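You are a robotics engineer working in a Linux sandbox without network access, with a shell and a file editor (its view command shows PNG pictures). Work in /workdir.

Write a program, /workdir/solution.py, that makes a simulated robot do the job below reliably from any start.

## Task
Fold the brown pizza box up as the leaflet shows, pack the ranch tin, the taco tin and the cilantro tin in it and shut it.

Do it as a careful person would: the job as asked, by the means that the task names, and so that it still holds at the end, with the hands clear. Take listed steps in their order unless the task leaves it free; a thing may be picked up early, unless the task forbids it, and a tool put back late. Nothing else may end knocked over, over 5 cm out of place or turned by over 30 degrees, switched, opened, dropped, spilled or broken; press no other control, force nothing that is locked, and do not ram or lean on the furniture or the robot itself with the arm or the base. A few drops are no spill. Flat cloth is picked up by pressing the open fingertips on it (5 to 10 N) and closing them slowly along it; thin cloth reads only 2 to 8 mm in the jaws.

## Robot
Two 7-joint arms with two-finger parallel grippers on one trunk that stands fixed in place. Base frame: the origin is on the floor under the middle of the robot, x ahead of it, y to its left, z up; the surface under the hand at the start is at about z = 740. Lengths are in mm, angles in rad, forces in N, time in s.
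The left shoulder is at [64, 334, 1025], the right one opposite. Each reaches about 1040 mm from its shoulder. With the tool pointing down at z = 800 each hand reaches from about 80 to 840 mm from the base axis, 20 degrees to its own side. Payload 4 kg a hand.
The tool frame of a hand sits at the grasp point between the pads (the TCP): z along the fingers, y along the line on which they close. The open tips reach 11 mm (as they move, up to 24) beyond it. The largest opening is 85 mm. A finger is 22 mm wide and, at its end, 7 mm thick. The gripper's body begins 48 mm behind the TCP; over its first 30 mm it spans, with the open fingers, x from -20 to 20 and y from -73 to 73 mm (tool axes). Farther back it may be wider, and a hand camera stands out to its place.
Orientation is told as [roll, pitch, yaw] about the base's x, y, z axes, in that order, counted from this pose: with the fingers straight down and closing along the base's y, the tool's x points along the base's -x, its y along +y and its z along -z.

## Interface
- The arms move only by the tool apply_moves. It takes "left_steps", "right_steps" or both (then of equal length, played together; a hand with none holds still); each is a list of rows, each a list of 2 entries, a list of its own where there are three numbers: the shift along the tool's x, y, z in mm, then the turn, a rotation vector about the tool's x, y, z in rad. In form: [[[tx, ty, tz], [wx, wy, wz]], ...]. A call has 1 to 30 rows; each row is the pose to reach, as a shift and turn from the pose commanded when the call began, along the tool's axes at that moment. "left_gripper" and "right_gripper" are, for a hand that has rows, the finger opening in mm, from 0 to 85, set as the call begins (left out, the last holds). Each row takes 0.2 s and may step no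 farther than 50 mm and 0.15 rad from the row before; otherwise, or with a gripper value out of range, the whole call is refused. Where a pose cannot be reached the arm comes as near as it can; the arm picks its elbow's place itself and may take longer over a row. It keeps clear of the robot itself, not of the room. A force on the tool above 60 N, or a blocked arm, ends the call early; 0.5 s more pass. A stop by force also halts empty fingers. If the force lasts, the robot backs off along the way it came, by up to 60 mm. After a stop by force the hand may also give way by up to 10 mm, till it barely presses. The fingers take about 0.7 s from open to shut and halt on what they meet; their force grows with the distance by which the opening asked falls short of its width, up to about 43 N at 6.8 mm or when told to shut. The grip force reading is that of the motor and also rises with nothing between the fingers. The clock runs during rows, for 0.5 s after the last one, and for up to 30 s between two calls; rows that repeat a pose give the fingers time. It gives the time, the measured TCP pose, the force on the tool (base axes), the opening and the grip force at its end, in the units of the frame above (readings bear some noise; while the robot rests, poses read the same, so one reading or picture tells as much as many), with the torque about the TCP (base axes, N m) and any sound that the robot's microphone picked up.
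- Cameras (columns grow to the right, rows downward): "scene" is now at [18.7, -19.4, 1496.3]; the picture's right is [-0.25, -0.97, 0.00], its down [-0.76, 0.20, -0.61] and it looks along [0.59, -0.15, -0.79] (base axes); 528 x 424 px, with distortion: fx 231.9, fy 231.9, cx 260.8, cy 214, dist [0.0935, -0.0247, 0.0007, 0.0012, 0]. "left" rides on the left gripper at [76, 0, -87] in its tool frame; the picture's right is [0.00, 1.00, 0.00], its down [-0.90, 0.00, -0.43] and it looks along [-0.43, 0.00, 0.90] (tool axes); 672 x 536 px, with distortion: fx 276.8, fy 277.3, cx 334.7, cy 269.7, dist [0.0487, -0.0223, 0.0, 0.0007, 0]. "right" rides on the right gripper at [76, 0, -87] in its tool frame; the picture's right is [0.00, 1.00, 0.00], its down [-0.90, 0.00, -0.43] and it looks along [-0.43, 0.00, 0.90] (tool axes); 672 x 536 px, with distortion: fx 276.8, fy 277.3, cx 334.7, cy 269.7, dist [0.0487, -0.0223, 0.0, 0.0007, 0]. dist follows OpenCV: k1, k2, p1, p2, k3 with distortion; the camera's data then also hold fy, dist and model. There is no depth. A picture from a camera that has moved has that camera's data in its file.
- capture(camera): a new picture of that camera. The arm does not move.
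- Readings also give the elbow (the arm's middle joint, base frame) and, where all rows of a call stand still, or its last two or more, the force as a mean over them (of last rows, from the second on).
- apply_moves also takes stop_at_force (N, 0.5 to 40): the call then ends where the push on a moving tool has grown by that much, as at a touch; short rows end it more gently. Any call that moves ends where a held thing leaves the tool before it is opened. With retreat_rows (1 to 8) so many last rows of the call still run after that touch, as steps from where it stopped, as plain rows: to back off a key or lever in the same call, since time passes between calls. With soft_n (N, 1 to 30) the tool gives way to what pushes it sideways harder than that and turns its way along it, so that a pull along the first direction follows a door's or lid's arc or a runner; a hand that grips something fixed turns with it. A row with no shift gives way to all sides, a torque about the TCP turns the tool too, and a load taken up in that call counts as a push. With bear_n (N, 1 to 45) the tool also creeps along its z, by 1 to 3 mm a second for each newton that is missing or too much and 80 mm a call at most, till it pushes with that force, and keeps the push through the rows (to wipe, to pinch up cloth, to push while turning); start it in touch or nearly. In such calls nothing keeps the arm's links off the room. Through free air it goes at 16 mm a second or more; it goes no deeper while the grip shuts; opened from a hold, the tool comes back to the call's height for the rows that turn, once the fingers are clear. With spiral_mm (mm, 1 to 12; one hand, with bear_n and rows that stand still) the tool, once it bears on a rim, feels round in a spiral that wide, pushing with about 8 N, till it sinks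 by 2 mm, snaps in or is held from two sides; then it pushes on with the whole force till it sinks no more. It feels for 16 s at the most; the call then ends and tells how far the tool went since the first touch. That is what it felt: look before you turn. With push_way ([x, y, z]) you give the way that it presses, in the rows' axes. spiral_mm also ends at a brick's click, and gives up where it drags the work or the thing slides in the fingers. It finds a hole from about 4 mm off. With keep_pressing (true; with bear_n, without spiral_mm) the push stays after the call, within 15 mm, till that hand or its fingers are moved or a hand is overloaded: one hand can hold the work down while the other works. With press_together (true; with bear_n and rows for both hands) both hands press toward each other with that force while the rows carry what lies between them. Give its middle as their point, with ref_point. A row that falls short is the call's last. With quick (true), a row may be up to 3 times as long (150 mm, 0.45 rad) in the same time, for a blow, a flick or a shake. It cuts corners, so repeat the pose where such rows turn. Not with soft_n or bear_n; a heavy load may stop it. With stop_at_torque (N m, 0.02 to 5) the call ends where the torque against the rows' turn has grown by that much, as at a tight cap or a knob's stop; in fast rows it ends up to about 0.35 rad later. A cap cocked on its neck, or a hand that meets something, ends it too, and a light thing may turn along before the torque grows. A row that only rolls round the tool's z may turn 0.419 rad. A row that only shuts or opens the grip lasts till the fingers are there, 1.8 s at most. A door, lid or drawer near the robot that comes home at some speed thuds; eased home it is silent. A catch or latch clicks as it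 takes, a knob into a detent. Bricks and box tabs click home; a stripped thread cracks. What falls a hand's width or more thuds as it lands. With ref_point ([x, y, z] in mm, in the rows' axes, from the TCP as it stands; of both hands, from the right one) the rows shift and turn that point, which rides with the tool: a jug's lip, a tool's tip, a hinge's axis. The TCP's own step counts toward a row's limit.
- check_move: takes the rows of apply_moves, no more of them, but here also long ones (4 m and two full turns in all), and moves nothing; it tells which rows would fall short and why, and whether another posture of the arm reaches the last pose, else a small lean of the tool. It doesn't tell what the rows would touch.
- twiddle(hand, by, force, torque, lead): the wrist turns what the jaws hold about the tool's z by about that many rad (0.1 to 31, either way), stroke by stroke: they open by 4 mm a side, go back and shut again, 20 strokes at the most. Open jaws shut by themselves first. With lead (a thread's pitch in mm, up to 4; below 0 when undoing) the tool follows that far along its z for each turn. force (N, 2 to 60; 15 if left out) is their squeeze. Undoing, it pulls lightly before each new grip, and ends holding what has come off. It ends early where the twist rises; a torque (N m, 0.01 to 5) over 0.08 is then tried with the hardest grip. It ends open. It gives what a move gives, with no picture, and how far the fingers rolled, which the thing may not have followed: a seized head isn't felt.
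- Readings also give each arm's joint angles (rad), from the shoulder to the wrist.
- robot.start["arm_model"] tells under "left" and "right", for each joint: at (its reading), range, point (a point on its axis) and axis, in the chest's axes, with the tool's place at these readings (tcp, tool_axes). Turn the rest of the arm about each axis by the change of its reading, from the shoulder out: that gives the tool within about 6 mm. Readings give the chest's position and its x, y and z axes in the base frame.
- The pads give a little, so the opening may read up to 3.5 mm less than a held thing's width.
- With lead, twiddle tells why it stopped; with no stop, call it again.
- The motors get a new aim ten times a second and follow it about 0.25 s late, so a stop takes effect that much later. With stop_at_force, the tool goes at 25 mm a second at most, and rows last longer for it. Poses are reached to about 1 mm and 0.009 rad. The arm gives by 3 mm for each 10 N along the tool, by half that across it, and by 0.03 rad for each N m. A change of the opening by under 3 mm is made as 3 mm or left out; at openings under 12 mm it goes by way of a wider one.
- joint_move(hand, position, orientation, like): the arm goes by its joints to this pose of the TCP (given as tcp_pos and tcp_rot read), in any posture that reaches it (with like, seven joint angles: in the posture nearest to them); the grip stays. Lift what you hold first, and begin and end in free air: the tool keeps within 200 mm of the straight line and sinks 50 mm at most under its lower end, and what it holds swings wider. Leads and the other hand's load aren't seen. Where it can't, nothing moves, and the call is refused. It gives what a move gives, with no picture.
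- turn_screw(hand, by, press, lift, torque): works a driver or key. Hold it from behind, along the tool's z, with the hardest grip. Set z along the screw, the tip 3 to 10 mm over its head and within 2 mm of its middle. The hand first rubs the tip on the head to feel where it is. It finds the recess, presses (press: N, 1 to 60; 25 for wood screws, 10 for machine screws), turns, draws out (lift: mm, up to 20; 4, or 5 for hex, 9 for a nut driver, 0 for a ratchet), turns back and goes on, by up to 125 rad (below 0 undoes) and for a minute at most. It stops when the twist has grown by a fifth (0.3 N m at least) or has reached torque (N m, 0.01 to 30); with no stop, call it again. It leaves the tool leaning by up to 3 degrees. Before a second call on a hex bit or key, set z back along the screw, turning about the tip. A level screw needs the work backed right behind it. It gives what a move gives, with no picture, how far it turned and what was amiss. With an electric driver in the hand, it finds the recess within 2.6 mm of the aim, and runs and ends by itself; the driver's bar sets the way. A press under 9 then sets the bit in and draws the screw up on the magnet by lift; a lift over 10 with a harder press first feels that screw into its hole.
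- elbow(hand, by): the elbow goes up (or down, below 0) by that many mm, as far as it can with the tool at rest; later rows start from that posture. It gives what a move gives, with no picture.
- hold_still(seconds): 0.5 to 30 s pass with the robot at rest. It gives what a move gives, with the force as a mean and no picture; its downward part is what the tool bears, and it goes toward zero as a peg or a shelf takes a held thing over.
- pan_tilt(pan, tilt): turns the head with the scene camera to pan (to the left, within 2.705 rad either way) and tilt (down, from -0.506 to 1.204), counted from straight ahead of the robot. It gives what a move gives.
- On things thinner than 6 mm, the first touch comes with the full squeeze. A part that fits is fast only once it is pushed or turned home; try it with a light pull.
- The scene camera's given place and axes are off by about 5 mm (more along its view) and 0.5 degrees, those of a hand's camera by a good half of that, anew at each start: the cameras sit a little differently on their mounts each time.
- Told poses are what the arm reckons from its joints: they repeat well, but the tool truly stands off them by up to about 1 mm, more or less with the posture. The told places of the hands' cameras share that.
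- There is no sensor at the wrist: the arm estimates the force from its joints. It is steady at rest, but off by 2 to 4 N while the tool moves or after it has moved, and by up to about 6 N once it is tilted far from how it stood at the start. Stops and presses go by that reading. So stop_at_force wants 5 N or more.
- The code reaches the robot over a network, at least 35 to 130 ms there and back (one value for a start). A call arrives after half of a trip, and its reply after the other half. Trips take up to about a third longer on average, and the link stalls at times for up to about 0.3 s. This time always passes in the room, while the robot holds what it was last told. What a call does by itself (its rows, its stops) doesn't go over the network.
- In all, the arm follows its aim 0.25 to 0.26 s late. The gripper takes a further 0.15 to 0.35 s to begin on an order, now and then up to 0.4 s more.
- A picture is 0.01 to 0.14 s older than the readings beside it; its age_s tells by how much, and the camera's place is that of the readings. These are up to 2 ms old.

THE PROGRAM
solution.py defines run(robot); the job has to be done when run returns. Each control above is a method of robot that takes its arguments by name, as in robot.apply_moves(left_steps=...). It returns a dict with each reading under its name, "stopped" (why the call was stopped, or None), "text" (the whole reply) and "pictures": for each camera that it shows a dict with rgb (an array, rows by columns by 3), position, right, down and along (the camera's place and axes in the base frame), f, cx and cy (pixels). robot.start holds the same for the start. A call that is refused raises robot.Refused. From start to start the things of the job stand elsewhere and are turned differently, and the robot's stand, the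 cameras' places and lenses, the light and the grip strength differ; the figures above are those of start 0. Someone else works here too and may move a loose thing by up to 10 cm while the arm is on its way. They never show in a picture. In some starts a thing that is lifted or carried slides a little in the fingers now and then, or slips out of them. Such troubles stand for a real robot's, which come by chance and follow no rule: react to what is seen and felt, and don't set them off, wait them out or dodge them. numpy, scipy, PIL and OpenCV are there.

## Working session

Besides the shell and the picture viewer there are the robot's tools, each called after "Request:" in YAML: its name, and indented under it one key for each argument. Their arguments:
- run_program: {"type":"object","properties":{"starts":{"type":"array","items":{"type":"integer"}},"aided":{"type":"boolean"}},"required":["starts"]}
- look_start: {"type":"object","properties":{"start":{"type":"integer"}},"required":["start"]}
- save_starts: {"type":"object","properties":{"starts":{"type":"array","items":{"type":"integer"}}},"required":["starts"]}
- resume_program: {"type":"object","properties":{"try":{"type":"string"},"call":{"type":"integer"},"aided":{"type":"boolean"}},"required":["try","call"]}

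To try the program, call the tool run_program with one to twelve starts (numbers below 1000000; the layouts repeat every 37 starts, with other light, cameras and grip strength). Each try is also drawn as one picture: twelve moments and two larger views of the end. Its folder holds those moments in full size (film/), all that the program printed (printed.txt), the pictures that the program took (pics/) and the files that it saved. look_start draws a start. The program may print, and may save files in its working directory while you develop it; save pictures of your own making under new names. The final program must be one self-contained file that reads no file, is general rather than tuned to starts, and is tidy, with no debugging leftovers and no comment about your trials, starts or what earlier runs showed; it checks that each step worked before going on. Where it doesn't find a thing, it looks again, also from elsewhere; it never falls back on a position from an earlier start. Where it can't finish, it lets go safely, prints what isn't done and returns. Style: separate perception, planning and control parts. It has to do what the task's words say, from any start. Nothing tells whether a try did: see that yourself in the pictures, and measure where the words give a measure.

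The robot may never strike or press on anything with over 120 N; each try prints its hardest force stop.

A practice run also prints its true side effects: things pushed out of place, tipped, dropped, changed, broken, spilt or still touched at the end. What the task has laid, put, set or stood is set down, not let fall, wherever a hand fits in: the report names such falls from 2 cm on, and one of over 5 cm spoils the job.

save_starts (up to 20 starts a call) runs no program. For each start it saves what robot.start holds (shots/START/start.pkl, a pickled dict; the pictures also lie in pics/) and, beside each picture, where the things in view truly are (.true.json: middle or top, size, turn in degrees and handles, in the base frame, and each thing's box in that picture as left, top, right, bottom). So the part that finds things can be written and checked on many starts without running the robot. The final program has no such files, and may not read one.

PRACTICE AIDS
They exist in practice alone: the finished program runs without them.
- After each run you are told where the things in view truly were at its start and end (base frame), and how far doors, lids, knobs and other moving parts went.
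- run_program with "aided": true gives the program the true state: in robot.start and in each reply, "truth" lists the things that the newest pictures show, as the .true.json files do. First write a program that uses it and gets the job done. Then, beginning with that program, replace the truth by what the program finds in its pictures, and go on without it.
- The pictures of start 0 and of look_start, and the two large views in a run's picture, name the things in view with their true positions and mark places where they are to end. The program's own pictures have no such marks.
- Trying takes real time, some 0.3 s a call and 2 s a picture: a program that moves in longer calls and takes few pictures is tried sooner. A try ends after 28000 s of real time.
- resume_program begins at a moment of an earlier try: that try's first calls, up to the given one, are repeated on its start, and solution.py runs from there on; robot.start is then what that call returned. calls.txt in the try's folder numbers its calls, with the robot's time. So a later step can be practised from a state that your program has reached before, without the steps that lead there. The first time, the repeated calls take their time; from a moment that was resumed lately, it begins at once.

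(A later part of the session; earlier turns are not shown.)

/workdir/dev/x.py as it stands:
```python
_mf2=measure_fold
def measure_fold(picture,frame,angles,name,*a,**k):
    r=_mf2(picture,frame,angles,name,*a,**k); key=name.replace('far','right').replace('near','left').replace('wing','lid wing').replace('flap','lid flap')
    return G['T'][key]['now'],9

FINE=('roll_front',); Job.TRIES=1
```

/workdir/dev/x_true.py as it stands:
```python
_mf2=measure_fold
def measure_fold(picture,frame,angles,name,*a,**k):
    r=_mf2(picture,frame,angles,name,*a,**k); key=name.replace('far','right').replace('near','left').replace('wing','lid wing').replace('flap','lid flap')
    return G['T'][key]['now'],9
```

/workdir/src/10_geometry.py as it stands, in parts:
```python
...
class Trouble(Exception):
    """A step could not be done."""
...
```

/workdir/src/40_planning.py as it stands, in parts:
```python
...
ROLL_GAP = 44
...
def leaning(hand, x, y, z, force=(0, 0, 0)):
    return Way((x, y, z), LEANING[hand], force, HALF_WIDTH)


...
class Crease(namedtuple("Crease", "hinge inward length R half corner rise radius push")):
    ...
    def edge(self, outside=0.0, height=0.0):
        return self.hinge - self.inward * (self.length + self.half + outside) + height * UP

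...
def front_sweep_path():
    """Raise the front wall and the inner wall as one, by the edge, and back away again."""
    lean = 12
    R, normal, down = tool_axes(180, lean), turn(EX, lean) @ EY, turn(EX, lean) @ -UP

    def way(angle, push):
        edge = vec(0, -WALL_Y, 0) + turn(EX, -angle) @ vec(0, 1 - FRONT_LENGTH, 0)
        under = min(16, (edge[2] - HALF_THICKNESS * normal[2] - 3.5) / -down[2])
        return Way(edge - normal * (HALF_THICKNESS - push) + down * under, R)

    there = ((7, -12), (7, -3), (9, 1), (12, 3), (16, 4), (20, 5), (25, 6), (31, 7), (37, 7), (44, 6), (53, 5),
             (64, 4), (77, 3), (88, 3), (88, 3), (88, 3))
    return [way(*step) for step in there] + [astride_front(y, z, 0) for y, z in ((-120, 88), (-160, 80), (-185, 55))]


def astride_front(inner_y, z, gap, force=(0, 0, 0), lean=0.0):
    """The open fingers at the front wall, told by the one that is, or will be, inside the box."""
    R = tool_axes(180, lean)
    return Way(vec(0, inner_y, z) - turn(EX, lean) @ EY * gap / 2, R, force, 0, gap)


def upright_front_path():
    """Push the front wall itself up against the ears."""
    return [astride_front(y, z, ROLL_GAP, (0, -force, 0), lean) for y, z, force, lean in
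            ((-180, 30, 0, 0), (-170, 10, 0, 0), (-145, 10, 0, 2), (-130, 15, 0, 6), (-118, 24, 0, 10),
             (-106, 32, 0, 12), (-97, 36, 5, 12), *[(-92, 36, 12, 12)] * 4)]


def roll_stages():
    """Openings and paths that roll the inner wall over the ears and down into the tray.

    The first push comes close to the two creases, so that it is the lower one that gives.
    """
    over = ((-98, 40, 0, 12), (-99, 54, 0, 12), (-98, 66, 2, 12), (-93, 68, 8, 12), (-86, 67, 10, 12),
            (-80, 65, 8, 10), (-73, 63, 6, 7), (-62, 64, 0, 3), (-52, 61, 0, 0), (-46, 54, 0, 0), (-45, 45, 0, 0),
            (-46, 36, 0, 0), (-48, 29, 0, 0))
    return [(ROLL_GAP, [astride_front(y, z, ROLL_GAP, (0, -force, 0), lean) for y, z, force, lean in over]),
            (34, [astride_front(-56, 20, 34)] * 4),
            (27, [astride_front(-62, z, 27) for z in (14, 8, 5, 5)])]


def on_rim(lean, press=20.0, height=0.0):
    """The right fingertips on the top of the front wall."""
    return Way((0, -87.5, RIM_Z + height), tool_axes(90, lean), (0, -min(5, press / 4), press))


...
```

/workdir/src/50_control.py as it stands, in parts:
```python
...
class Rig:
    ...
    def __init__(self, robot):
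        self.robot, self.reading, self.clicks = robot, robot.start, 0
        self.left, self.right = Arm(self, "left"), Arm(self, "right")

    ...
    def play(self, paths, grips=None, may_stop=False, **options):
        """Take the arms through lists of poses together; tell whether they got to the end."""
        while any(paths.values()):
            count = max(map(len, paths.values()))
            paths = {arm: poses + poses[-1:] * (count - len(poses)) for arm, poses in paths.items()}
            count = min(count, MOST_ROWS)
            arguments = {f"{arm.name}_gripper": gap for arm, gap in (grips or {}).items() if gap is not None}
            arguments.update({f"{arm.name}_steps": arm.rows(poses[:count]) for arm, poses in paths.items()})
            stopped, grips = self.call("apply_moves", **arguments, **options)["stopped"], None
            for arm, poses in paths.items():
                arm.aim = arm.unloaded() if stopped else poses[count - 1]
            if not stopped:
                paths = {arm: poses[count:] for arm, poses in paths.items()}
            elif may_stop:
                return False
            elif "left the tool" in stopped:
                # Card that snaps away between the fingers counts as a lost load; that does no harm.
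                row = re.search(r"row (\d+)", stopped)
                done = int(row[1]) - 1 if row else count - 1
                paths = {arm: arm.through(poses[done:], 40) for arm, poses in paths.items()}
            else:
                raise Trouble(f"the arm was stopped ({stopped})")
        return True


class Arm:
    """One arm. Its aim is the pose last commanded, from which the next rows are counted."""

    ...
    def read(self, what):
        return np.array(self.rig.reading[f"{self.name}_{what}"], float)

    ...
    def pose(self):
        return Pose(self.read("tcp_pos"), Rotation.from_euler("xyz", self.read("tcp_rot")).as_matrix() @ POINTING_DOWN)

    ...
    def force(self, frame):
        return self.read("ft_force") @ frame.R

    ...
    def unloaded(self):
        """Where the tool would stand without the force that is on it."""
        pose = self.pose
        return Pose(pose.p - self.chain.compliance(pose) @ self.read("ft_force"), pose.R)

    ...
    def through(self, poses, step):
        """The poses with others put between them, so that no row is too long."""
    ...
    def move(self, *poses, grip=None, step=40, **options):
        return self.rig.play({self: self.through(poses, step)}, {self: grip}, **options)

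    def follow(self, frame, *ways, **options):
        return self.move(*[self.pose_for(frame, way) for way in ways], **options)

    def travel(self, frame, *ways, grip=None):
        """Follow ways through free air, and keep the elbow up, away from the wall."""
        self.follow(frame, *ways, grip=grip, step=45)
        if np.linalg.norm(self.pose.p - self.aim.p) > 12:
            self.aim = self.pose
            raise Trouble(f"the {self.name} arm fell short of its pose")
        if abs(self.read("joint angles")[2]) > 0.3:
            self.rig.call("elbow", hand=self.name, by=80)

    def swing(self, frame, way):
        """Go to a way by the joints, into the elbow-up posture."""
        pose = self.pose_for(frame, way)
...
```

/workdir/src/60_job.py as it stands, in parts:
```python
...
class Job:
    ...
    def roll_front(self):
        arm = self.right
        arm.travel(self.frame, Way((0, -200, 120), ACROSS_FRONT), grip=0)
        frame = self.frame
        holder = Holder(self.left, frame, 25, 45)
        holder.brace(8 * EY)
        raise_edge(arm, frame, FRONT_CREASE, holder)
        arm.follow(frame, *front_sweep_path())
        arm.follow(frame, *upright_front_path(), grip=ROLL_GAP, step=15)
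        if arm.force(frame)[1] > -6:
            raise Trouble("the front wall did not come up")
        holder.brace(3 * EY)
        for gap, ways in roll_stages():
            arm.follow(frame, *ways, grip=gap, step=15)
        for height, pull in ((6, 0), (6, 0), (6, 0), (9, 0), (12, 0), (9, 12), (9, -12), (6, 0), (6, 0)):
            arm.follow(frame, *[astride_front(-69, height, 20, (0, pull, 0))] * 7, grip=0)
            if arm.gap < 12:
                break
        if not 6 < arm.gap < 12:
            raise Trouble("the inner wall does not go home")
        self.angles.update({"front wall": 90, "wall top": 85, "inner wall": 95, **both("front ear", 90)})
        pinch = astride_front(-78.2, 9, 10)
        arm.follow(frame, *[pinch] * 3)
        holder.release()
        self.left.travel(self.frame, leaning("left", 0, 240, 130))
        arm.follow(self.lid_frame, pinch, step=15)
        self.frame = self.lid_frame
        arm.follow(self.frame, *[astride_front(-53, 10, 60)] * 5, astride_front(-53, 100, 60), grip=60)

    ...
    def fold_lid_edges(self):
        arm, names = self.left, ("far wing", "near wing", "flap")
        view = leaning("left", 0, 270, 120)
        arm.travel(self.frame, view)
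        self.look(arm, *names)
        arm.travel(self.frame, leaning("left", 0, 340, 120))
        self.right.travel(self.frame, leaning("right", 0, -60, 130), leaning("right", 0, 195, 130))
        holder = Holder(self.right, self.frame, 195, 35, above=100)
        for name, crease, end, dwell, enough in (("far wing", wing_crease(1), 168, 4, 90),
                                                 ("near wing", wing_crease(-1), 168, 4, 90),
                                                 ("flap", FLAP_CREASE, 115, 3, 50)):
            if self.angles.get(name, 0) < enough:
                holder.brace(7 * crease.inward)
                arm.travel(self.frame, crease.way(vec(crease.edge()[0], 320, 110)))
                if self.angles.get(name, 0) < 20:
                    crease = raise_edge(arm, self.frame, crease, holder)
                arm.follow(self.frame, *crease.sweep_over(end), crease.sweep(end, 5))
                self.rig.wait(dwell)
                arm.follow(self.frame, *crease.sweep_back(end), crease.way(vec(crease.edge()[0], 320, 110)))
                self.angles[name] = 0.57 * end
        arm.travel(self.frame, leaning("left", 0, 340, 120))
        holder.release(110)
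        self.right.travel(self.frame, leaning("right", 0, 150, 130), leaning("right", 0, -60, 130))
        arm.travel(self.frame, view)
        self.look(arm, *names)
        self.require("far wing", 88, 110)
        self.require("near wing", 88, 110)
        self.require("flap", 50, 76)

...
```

```bash
cd /workdir && ./L | cut -c1-190 | tail -75; ls start0 start0/pics pics | head -40
```

```text
/workdir/runs/058_start5
== 6 rolling the front wall call 111
112 217.3 travel<roll_front R[-0. -199.8 120. ] F[1 1 -1] g0 Nfe=93 Ffe=95 Nbe=98 Fbe=97 box(593.8,-38.8,-1.0)
113 220.3 __init__<roll_front L[0.5 13.6 5. ] F[3 -4 31] g0 Ns=90 Fs=92
114 221.1 brace<__init__ L[0.6 13.6 5. ] F[1 -1 32] g0
115 221.9 brace<roll_front L[0.6 13.6 4.9] F[2 5 29] g0
116 222.7 raise_edge<roll_front R[-0.7 -201.3 98.6] F[0 1 0] g0
117 223.4 raise_edge<roll_front R[-0.6 -201.8 75.2] F[1 0 -1] g0
118 224.2 raise_edge<roll_front R[-0.7 -201.6 45.8] F[1 1 0] g0
119 225.0 raise_edge<roll_front R[-0.6 -201.6 15.9] F[0 0 -1] g0
120 225.8 raise_edge<roll_front R[-0.5 -202. 3.9] F[0 0 0] g0
121 226.6 raise_edge<roll_front R[-2.1 -202. -0.2] F[-1 1 2] g0
122 227.4 raise_edge<roll_front R[-1.8 -196.6 -0.1] F[0 -4 2] g0
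123 228.2 raise_edge<roll_front R[-1.8 -196.3 -0.1] F[-1 -8 2] g0
124 230.2 push_along<raise_edge R[-1.8 -195.6 0.1] F[1 -14 1] g0
125 233.6 push_along<raise_edge R[-2.2 -183.7 34.7] F[1 -11 2] g0 fw=2 top=24 in=15
126 234.4 raise_edge<roll_front R[-1.9 -187.1 31.6] F[0 -6 0] g0 top=21 in=11
127 235.3 raise_edge<roll_front R[-0.4 -189.5 30. ] F[1 0 -1] g0 fw=-0 top=7 in=0
128 236.9 raise_edge<roll_front R[1. -198.7 25.8] F[0 1 0] g0
129 237.6 raise_edge<roll_front R[2.2 -207.9 19.7] F[1 0 0] g0
130 238.4 raise_edge<roll_front R[2.5 -209.4 9.5] F[0 0 0] g0
131 239.4 roll_front R[1. -206.4 5.1] F[2 0 0] g0
132 240.2 roll_front R[-0.2 -202.5 1.5] F[1 0 0] g0
133 240.9 roll_front R[-0.3 -195.9 3.1] F[0 -3 0] g0
134 241.8 roll_front R[-0.4 -195.3 4. ] F[-1 -8 1] g0
135 242.5 roll_front R[-0.4 -194.9 5.5] F[-1 -11 2] g0 top=9 in=2
136 243.4 roll_front R[-0.5 -192.8 13.1] F[-2 -13 2] g0 top=14 in=6
137 244.2 roll_front R[-0.4 -189.1 20.6] F[-2 -13 4] g0 top=19 in=10
138 245.0 roll_front R[-0.2 -182.4 30.6] F[-1 -11 4] g0 top=28 in=15
139 245.8 roll_front R[-0.2 -172.6 39.9] F[0 -7 2] g0 top=43
140 246.6 roll_front R[-0.5 -166.3 48. ] F[-1 -6 2] g0 fw=5 top=46
141 247.4 roll_front R[-0.4 -157.5 56.6] F[0 -4 0] g0 fw=11 top=50
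142 248.2 roll_front R[-0.3 -146.5 66.4] F[1 -4 0] g0 fw=20 top=52 in=13
143 248.9 roll_front R[-0.4 -130.6 77.7] F[0 -2 1] g0 fw=34 in=11
144 249.8 roll_front R[-0.1 -108.9 85.1] F[0 -3 2] g0 fw=50
145 250.5 roll_front R[-0.4 -89.2 87.7] F[-1 -2 1] g0 fw=64 top=49 in=9
146 251.3 roll_front R[-0.4 -89. 87.6] F[-1 -2 2] g0
147 252.1 roll_front R[-0.4 -89. 87.6] F[-1 -2 2] g0
148 252.9 roll_front R[0.3 -104.5 87.9] F[1 -1 1] g0 fw=58 top=45 in=8
149 253.7 roll_front R[-0.6 -119.7 88.2] F[0 -1 0] g0 fw=52 top=39 in=6
150 254.5 roll_front R[-0.3 -139.2 84.1] F[1 0 0] g0 fw=45 top=32 in=4
151 255.4 roll_front R[0.3 -158.8 80.5] F[1 0 -1] g0 fw=31 top=26 in=1
152 256.4 roll_front R[-0.5 -184.7 55.3] F[1 1 -1] g0
153 257.7 roll_front R[-0.2 -190.7 48.8] F[2 0 0] g44 fw=34
154 258.4 roll_front R[-0.9 -195.3 39.4] F[1 1 0] g44 fw=32
155 259.2 roll_front R[-0.2 -201.4 30.4] F[0 -1 0] g44 fw=30
156 260.0 roll_front R[-0.1 -198.9 22.6] F[-1 -5 4] g44 fw=15 top=44 in=7
157 260.8 roll_front R[-0.1 -193.8 12.5] F[-1 -5 4] g44 fw=0 top=62 in=12
158 261.6 roll_front R[-0.3 -180.5 14.4] F[-2 -3 7] g44 top=76
159 262.4 roll_front R[0.4 -169.5 12.9] F[-1 -4 6] g44 top=90 in=10
160 263.2 roll_front R[0.6 -153.6 14.4] F[0 -3 2] g45 fw=6 top=106 in=8
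161 264.0 roll_front R[0.4 -141. 22.6] F[1 -3 1] g46 fw=22 top=102 in=6
162 264.8 roll_front R[0.5 -129.2 29.2] F[0 -4 2] g46 fw=36 top=97
163 265.6 roll_front R[0.3 -115.9 33.9] F[2 -3 2] g46 fw=49 top=94
164 266.4 roll_front R[-1. -104.3 35.6] F[2 -4 2] g47 fw=58
165 267.1 roll_front R[-1. -104.1 35.6] F[2 -4 2] g47
166 267.9 roll_front R[-1. -104.1 35.5] F[2 -4 2] g47
167 268.7 roll_front R[-1. -104.1 35.5] F[2 -4 2] g47
Trouble with rolling the front wall: the front wall did not come up.
168 270.1 rise<let_go R[0.6 -105.6 129.9] F[2 -1 0] g44 fw=26 top=54 in=2
169 271.5 rise<let_go L[6. 7.9 132.5] F[-2 0 -1] g0
Not done: rolling the front wall, locking the front wall.
END Ns=90 Fs=92 Nfe=92 Ffe=95 Nbe=98 Fbe=97 fw=26 top=54 in=2 bw=0 lid=-0 Nw=0 Fw=0
pics:

start0:
pics

start0/pics:
000_left.json
000_left.png
000_right.json
000_right.png
000_scene.json
000_scene.png
```

```bash
cd /workdir && python3 - <<'E'
import re
p='src/40_planning.py'; s=open(p).read()
a=s.index('def upright_front_path'); b=s.index('def on_rim')
s=s[:a]+'''def roll_stages():
    """Openings and paths that roll the inner wall over the ears and down into the tray."""
    over = ((-86, 90), (-72, 85), (-60, 76), (-51, 66), (-46, 55), (-45, 45), (-46, 36), (-48, 29))
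    return [(ROLL_GAP, [astride_front(y, z, ROLL_GAP) for y, z in (*[(-112, 88)] * 5, *over)]),
            (34, [astride_front(-56, 20, 34)] * 4),
            (27, [astride_front(-62, z, 27) for z in (14, 8, 5, 5)])]


'''+s[b:]
s=s.replace("for y, z in ((-120, 88), (-160, 80), (-185, 55))]","for y, z in ((-103, 88), (-112, 88))]")
s=s.replace("by the edge, and back away again.","by the edge.")
open(p,'w').write(s)
p='src/60_job.py'; s=open(p).read()
s=s.replace('''        arm.follow(frame, *upright_front_path(), grip=ROLL_GAP, step=15)
        if arm.force(frame)[1] > -6:
            raise Trouble("the front wall did not come up")
''','')
open(p,'w').write(s)
E
sed -i "s/FINE=('roll_front',)/FINE=('roll_front',)/" dev/x.py; X=dev/x.py ./build dev 6 7 runs/052_start5/state_6_111.json
```

```text
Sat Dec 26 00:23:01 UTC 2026
```

Request:
resume_program:
  try: "052_start5"
  call: 111
  aided: true

```text
start 5: the program ran to its end; ended at 298 s after 83 calls; force stops 0; side effects: none; picture: runs/059_start5/film.png
truly, at the start (base frame, mm): brown pizza box middle [653.0, -82.0, 741.0], turned 0.0 degrees; ranch tin middle [778.0, -385.0, 758.0], turned 121.0 degrees; brown pizza box inside top [653.0, -81.0, 743.0], turned 0.0 degrees; taco tin middle [715.0, -451.0, 758.0], turned 128.0 degrees; cilantro tin middle [633.0, -491.0, 758.0], turned 135.0 degrees; seasoning board middle [710.0, -444.0, 744.0], turned 126.0 degrees; brown pizza box left back ear middle [537.0, 28.0, 741.0], turned to 0.0 degrees (shut 90.0, open 0.0); brown pizza box left lid wing middle [546.0, 138.0, 741.0], turned to 0.0 degrees (shut 90.0, open 0.0); brown pizza box back wall middle [653.0, 29.0, 741.0], turned to -0.0 degrees (shut 90.0, open 0.0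); brown pizza box left side middle [537.0, -83.0, 741.0], turned to 0.0 degrees (shut 90.0, open 0.0); brown pizza box lid middle [652.0, 135.0, 741.0], turned to 0.0 degrees (shut 90.0, open 0.0); brown pizza box lid flap middle [652.0, 236.0, 741.0], turned to 0.0 degrees (shut 90.0, open 0.0); brown pizza box inner wall middle [654.0, -249.0, 741.0], turned to 0.0 degrees (shut 90.0, open 0.0); brown pizza box right back ear middle [769.0, 29.0, 741.0], turned to 0.0 degrees (shut 90.0, open 0.0); brown pizza box right lid wing middle [758.0, 138.0, 741.0], turned to 0.0 degrees (shut 90.0, open 0.0); brown pizza box left front ear middle [538.0, -195.0, 741.0], turned to -0.0 degrees (shut 90.0, open 0.0)
truly, at the end (base frame, mm): brown pizza box middle [591.0, -38.0, 741.0], turned -1.0 degrees; ranch tin middle [778.0, -385.0, 758.0], turned 121.0 degrees; brown pizza box inside top [592.0, -37.0, 743.0], turned -1.0 degrees; taco tin middle [715.0, -451.0, 758.0], turned 128.0 degrees; cilantro tin middle [633.0, -491.0, 758.0], turned 135.0 degrees; brown pizza box wall top middle [590.0, -122.0, 791.0], turned to 76.5 degrees (shut 90.0, open 0.0); brown pizza box inner wall middle [590.0, -118.0, 768.0], turned to 102.5 degrees (shut 90.0, open 0.0); brown pizza box front wall middle [589.0, -125.0, 766.0], turned to 89.6 degrees (shut 90.0, open 0.0); brown pizza box right side middle [682.0, -41.0, 766.0], turned to 91.4 degrees (shut 90.0, open 0.0); brown pizza box lid middle [597.0, 179.0, 742.0], turned to -0.1 degrees (shut 90.0, open 0.0); brown pizza box left side middle [500.0, -36.0, 766.0], turned to 90.1 degrees (shut 90.0, open 0.0); brown pizza box lid flap middle [599.0, 280.0, 742.0], turned to 0.2 degrees (shut 90.0, open 0.0); brown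 pizza box right lid wing middle [703.0, 179.0, 742.0], turned to 0.2 degrees (shut 90.0, open 0.0); brown pizza box left lid wing middle [491.0, 184.0, 742.0], turned to 0.4 degrees (shut 90.0, open 0.0); brown pizza box right back ear middle [657.0, 40.0, 765.0], turned to 96.3 degrees (shut 90.0, open 0.0); brown pizza box left back ear middle [529.0, 43.0, 766.0], turned to 97.6 degrees (shut 90.0, open 0.0)
truly, parts that move: brown pizza box left back ear turns from 90 (shut) to 0 (open) degrees: 0 at the start, 0 to 98.1 on the way, 97.6 at the end; brown pizza box left lid wing turns from 90 (shut) to 0 (open) degrees: 0 at the start, 0 to 0.4 on the way, 0.4 at the end; brown pizza box back wall turns from 90 (shut) to 0 (open) degrees: -0 at the start, -0.2 to 0.5 on the way, 0.2 at the end; brown pizza box left side turns from 90 (shut) to 0 (open) degrees: 0 at the start, 0 to 90.3 on the way, 90.1 at the end; brown pizza box lid turns from 90 (shut) to 0 (open) degrees: 0 at the start, -0.3 to 0.2 on the way, -0.1 at the end; brown pizza box lid flap turns from 90 (shut) to 0 (open) degrees: 0 at the start, 0 to 0.2 on the way, 0.2 at the end; brown pizza box inner wall turns from 90 (shut) to 0 (open) degrees: 0 at the start, 0 to 109.7 on the way, 102.5 at the end; brown pizza box right back ear turns from 90 (shut) to 0 (open) degrees: 0 at the start, 0 to 96.7 on the way, 96.3 at the end
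```

```bash
cd /workdir && ./L | cut -c1-150 | tail -n +33 | awk '{k=$4$5$6$7$8$9$10; if (k!=p || NF>10) print; p=k}' | sed 's/roll_front //' | head -120
```

```text
142 247.4 R[-0. -146.9 66.5] F[0 -4 -1] g0 fw=20 top=52 in=13
143 248.2 R[-0.4 -130.9 77.1] F[0 -3 1] g0 fw=33 in=11
144 248.9 R[-0.1 -108.3 85.4] F[0 -2 2] g0 fw=50
145 249.8 R[-0.4 -89.5 87.8] F[1 -2 3] g0 fw=64 top=49 in=9
146 250.5 R[-0.3 -89.5 87.8] F[1 -2 2] g0
147 251.3 R[-0.3 -89.4 87.8] F[1 -2 2] g0
148 252.1 R[-0.7 -96.5 87.2] F[0 -1 1] g0 fw=61
149 252.9 R[0.1 -103.4 88.8] F[-1 -1 2] g0 fw=60 top=44 in=7
150 254.4 R[0.2 -111.8 88.4] F[2 0 0] g0 fw=55
151 255.2 brace<L[-0.2 13. 5.3] F[1 2 30] g0
152 256.5 R[0.4 -123.1 89.7] F[1 -1 1] g44 fw=62
153 257.3 R[0.6 -133.4 88.6] F[1 -1 1] g44 fw=56
154 258.1 R[0.7 -133.2 88.6] F[0 -1 2] g44
158 261.3 R[0.7 -121.1 89.4] F[0 -2 1] g44 fw=63
159 262.0 R[0.1 -107.8 89.9] F[-1 -1 1] g44 fw=72
160 262.8 R[0.9 -93. 85.9] F[0 -1 2] g44 fw=80 top=46
161 263.6 R[0.9 -81.6 77. ] F[1 0 4] g44 fw=86 top=52 in=10
162 264.4 R[0.9 -72.4 67. ] F[1 -2 2] g44 fw=91 top=60
163 265.2 R[0.9 -67.5 57.3] F[1 -2 4] g45 top=68 in=15
164 266.0 R[1. -67.2 49.8] F[-1 -4 9] g45 top=71 in=24
165 266.8 R[2.3 -68.6 40. ] F[-1 -5 8] g45 top=78 in=31
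166 267.6 R[2.6 -70.8 33.3] F[1 -5 8] g45 top=88
167 268.9 R[2.5 -72.6 23.8] F[0 -4 7] g35 Ffe=92 top=98 in=38
168 269.6 R[2.5 -72.5 23.7] F[0 -4 6] g35
169 270.4 R[2.5 -72.4 23.6] F[1 -3 6] g35
170 271.2 R[2.5 -72.4 23.5] F[1 -3 6] g35
171 272.6 R[1.2 -76.7 15.7] F[0 1 2] g26 Nfe=91 in=56 STOP stopped in row 1 (right hand): the held thing left the tool; the commanded pose 
172 273.4 R[1.7 -76.6 15.7] F[-1 -1 3] g26
173 275.0 R[2.3 -75.6 12.1] F[1 0 0] g29 STOP stopped in row 1 (right hand): the held thing left the tool; the commanded pose is now the me
174 276.2 R[2.8 -76.9 11.8] F[2 0 4] g27 in=58
175 277.0 R[3.3 -76.9 9.1] F[1 -1 4] g26 in=59
176 277.8 R[3.3 -76.9 8.8] F[1 -1 4] g27
177 279.6 R[2.9 -81.8 9.2] F[2 -1 6] g9 Ffe=90 top=70 in=110 box(593.5,-35.5,-1.3)
178 280.4 R[2.6 -81.5 9.1] F[2 -2 6] g9
179 281.1 R[2.3 -81.2 9.2] F[3 -2 6] g9
180 281.9 R[2.1 -80.8 9.2] F[2 -1 6] g9 top=72 in=108
181 282.7 R[1.7 -80.3 9. ] F[1 -2 6] g9
182 283.5 R[1.7 -80.2 8.9] F[0 -1 6] g9
183 284.3 R[1.6 -80.1 8.9] F[1 -1 4] g9
184 285.8 R[1.2 -84.2 10.1] F[1 1 0] g9 box(591.7,-37.9,-1.5)
185 286.6 R[1.2 -84.3 10.6] F[0 1 0] g9
187 288.2 release<L[6.7 13.6 16.7] F[-2 -1 0] g0
188 289.8 release<L[11.4 12.4 30.4] F[0 -1 -1] g0
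189 291.3 release<L[10.5 12.8 39.8] F[-2 -2 1] g0
190 292.2 release<L[10.2 12.7 77.9] F[-1 -1 1] g0
191 293.2 release<L[8.9 12.7 115.7] F[-1 0 -1] g0
192 294.8 travel<L[6.5 228.3 155. ] F[-1 -1 0] g0
Trouble with rolling the front wall: the left arm fell short of its pose.
193 296.6 grip<let_go R[1.2 -83.6 11.6] F[0 1 -2] g30 top=76 in=102
194 297.9 rise<let_go R[0.2 -84.1 128.7] F[0 -1 0] g30
Not done: rolling the front wall, locking the front wall.
END Ns=90 Fs=91 Nfe=90 Ffe=90 Nbe=98 Fbe=96 fw=90 top=76 in=102 bw=0 lid=-0 Nw=0 Fw=0 flap=0
```

```bash
cd /workdir && ls runs/059_start5 runs/059_start5/film; tail -14 runs/059_start5/calls.txt | cut -c1-250; grep -E "^1(8[5-9]|9[0-3])" runs/059_start5/log.txt
```

```text
runs/059_start5:
calls.txt
film
film.png
log.txt
pics
printed.txt
solution.py
state_6_111.json

runs/059_start5/film:
00_213s.png
01_225s.png
02_225s.png
03_238s.png
04_251s.png
05_251s.png
06_264s.png
07_264s.png
08_280s.png
09_295s.png
10_295s.png
11_298s.png
181 282.7 s apply_moves
182 283.5 s apply_moves
183 284.3 s apply_moves
184 285.8 s apply_moves
185 286.6 s apply_moves
186 287.4 s apply_moves
187 288.2 s apply_moves
188 289.8 s apply_moves
189 291.3 s apply_moves
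190 292.2 s apply_moves
191 293.2 s apply_moves
192 294.8 s apply_moves
193 296.6 s apply_moves
194 297.9 s apply_moves
185 286.6 roll_front R[1.2 -84.3 10.6] F[0 1 0] g9
186 287.4 roll_front R[1.2 -84.3 10.6] F[0 1 0] g9
187 288.2 release<roll_front L[6.7 13.6 16.7] F[-2 -1 0] g0
188 289.8 release<roll_front L[11.4 12.4 30.4] F[0 -1 -1] g0
189 291.3 release<roll_front L[10.5 12.8 39.8] F[-2 -2 1] g0
190 292.2 release<roll_front L[10.2 12.7 77.9] F[-1 -1 1] g0
191 293.2 release<roll_front L[8.9 12.7 115.7] F[-1 0 -1] g0
192 294.8 travel<roll_front L[6.5 228.3 155. ] F[-1 -1 0] g0
193 296.6 grip<let_go R[1.2 -83.6 11.6] F[0 1 -2] g30 top=76 in=102
```

View /workdir/runs/059_start5/film.png

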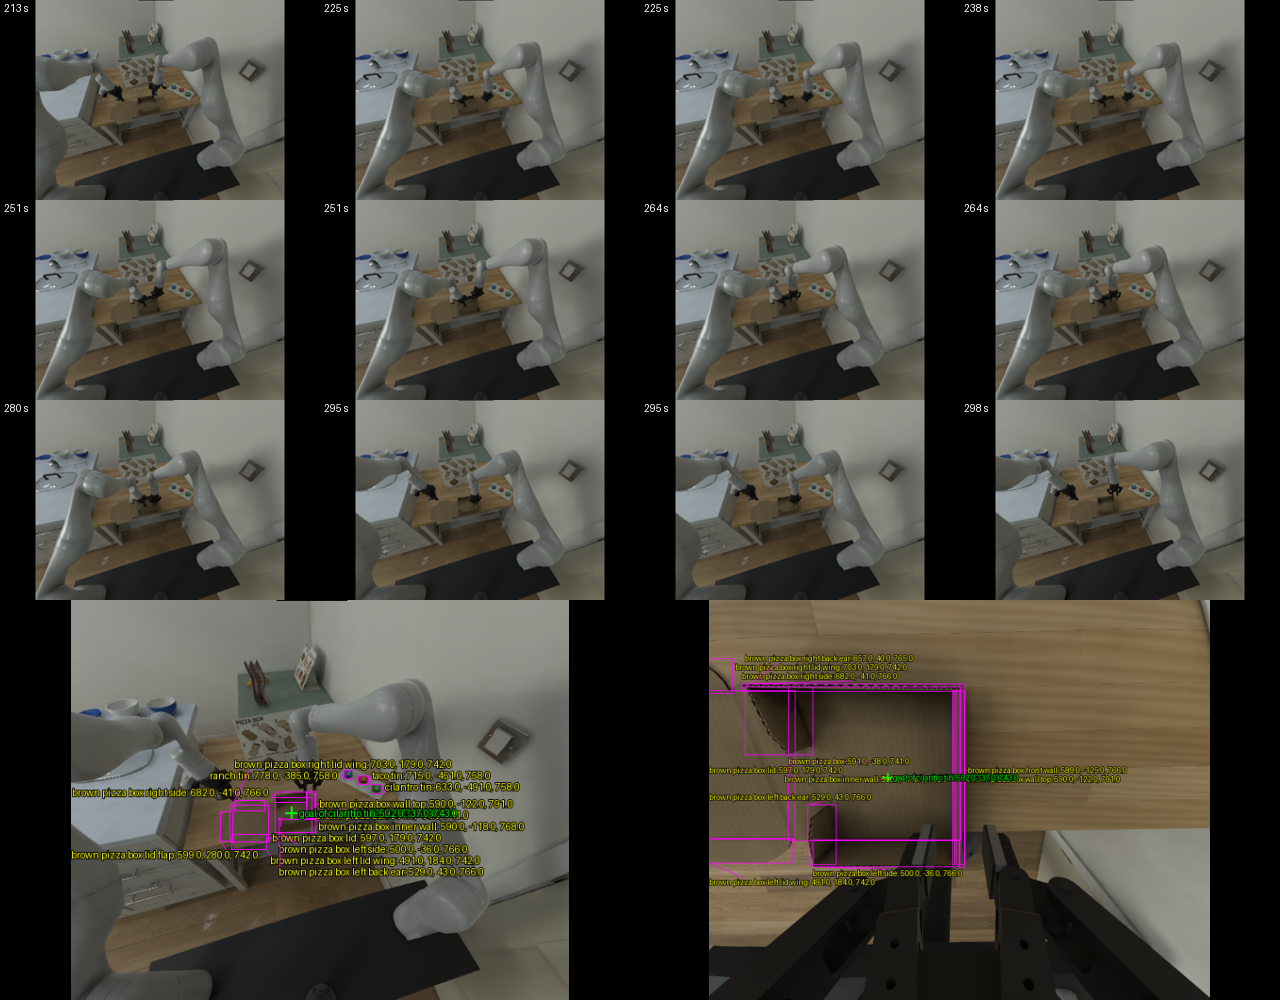

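```bash
cd /workdir && python3 - <<'E'
p='src/50_control.py'; s=open(p).read()
old=s[s.index('            for arm, poses in paths.items():\n                arm.aim = arm.unloaded() if stopped'):s.index('        return True\n')]
new='''            if not stopped:
                for arm, poses in paths.items():
                    arm.aim, paths[arm] = poses[count - 1], poses[count:]
                continue
            row = re.search(r"row (\\d+)", stopped)
            done = int(row[1]) - 1 if row else count - 1
            paths = {arm: paths[arm][done:] if arm in paths else [arm.aim] for arm in self.arms}
            for arm in self.arms:
                arm.aim = arm.unloaded()
            if may_stop:
                return False
            # Card that snaps away between the fingers counts as a lost load; that does no harm.
            if "left the tool" not in stopped:
                raise Trouble(f"the arm was stopped ({stopped})")
            paths = {arm: arm.through(poses, 30) for arm, poses in paths.items()}
'''
s=s.replace(old,new)
s=s.replace('self.left, self.right = Arm(self, "left"), Arm(self, "right")','self.left, self.right = self.arms = Arm(self, "left"), Arm(self, "right")')
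s=s.replace('''        self.follow(frame, *ways, grip=grip, step=45)
        if np.linalg.norm(self.pose.p - self.aim.p) > 12:
            self.aim = self.pose
            raise Trouble(f"the {self.name} arm fell short of its pose")
''','''        self.follow(frame, *ways, grip=grip, step=45)
        goal = self.aim
        if np.linalg.norm(self.pose.p - goal.p) > 2.5:
            self.aim = self.pose
            self.move(goal)
        if np.linalg.norm(self.pose.p - goal.p) > 12:
            self.aim = self.pose
            raise Trouble(f"the {self.name} arm fell short of its pose")
''')
open(p,'w').write(s)
p='src/60_job.py'; s=open(p).read()
s=s.replace('view = leaning("left", 0, 270, 120)','view = leaning("left", 0, 240, 160)')
open(p,'w').write(s)
E
cp dev/x_true.py dev/x.py; echo "Job.TRIES=1" >> dev/x.py; X=dev/x.py ./build dev 6 11 runs/052_start5/state_6_111.json
```

```text
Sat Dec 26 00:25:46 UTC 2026
```

Request:
resume_program:
  try: "052_start5"
  call: 111
  aided: true

```text
start 5: the program ran to its end; ended at 498 s after 150 calls; force stops 0; side effects: none; picture: runs/060_start5/film.png
truly, at the start (base frame, mm): brown pizza box middle [653.0, -82.0, 741.0], turned 0.0 degrees; ranch tin middle [778.0, -385.0, 758.0], turned 121.0 degrees; brown pizza box inside top [653.0, -81.0, 743.0], turned 0.0 degrees; taco tin middle [715.0, -451.0, 758.0], turned 128.0 degrees; cilantro tin middle [633.0, -491.0, 758.0], turned 135.0 degrees; seasoning board middle [710.0, -444.0, 744.0], turned 126.0 degrees; brown pizza box left back ear middle [537.0, 28.0, 741.0], turned to 0.0 degrees (shut 90.0, open 0.0); brown pizza box left lid wing middle [546.0, 138.0, 741.0], turned to 0.0 degrees (shut 90.0, open 0.0); brown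 pizza box back wall middle [653.0, 29.0, 741.0], turned to -0.0 degrees (shut 90.0, open 0.0); brown pizza box left side middle [537.0, -83.0, 741.0], turned to 0.0 degrees (shut 90.0, open 0.0); brown pizza box lid middle [652.0, 135.0, 741.0], turned to 0.0 degrees (shut 90.0, open 0.0); brown pizza box lid flap middle [652.0, 236.0, 741.0], turned to 0.0 degrees (shut 90.0, open 0.0); brown pizza box inner wall middle [654.0, -249.0, 741.0], turned to 0.0 degrees (shut 90.0, open 0.0); brown pizza box right back ear middle [769.0, 29.0, 741.0], turned to 0.0 degrees (shut 90.0, open 0.0); brown pizza box right lid wing middle [758.0, 138.0, 741.0], turned to 0.0 degrees (shut 90.0, open 0.0); brown pizza box left front ear middle [538.0, -195.0, 741.0], turned to -0.0 degrees (shut 90.0, open 0.0)
truly, at the end (base frame, mm): brown pizza box middle [581.0, -60.0, 741.0], turned -1.0 degrees; cilantro tin middle [533.0, -73.0, 753.0], turned -154.0 degrees; brown pizza box wall top middle [579.0, -144.0, 791.0], turned to 89.9 degrees (shut 90.0, open 0.0); brown pizza box front wall middle [579.0, -147.0, 766.0], turned to 89.4 degrees (shut 90.0, open 0.0); brown pizza box inner wall middle [579.0, -140.0, 766.0], turned to 89.3 degrees (shut 90.0, open 0.0); brown pizza box lid flap middle [579.0, -136.0, 764.0], turned to 85.7 degrees (shut 90.0, open 0.0); brown pizza box lid middle [581.0, -54.0, 787.0], turned to 94.1 degrees (shut 90.0, open 0.0); brown pizza box left lid wing middle [496.0, -54.0, 768.0], turned to 94.3 degrees (shut 90.0, open 0.0); brown pizza box left side middle [490.0, -58.0, 766.0], turned to 90.1 degrees (shut 90.0, open 0.0); brown pizza box right lid wing middle [666.0, -58.0, 768.0], turned to 96.8 degrees (shut 90.0, open 0.0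); brown pizza box right side middle [672.0, -63.0, 766.0], turned to 91.4 degrees (shut 90.0, open 0.0); brown pizza box back wall middle [583.0, 27.0, 766.0], turned to 88.1 degrees (shut 90.0, open 0.0); brown pizza box left back ear middle [519.0, 22.0, 766.0], turned to 94.2 degrees (shut 90.0, open 0.0); brown pizza box right back ear middle [647.0, 19.0, 765.0], turned to 95.4 degrees (shut 90.0, open 0.0); seasoning board middle [710.0, -444.0, 744.0], turned 126.0 degrees
truly, parts that move: brown pizza box left back ear turns from 90 (shut) to 0 (open) degrees: 0 at the start, 0 to 98.1 on the way, 94.2 at the end; brown pizza box left lid wing turns from 90 (shut) to 0 (open) degrees: 0 at the start, -0.8 to 166.3 on the way, 94.3 at the end; brown pizza box back wall turns from 90 (shut) to 0 (open) degrees: -0 at the start, -0.1 to 90.8 on the way, 88.1 at the end; brown pizza box left side turns from 90 (shut) to 0 (open) degrees: 0 at the start, 0 to 90.3 on the way, 90.1 at the end; brown pizza box lid turns from 90 (shut) to 0 (open) degrees: 0 at the start, -1.4 to 94.1 on the way, 94.1 at the end; brown pizza box lid flap turns from 90 (shut) to 0 (open) degrees: 0 at the start, 0 to 111.8 on the way, 85.7 at the end; brown pizza box inner wall turns from 90 (shut) to 0 (open) degrees: 0 at the start, 0 to 109.8 on the way, 89.3 at the end; brown pizza box right back ear turns from 90 (shut) to 0 (open) degrees: 0 at the start, 0 to 96.7 on the way, 95.4 at the end
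```

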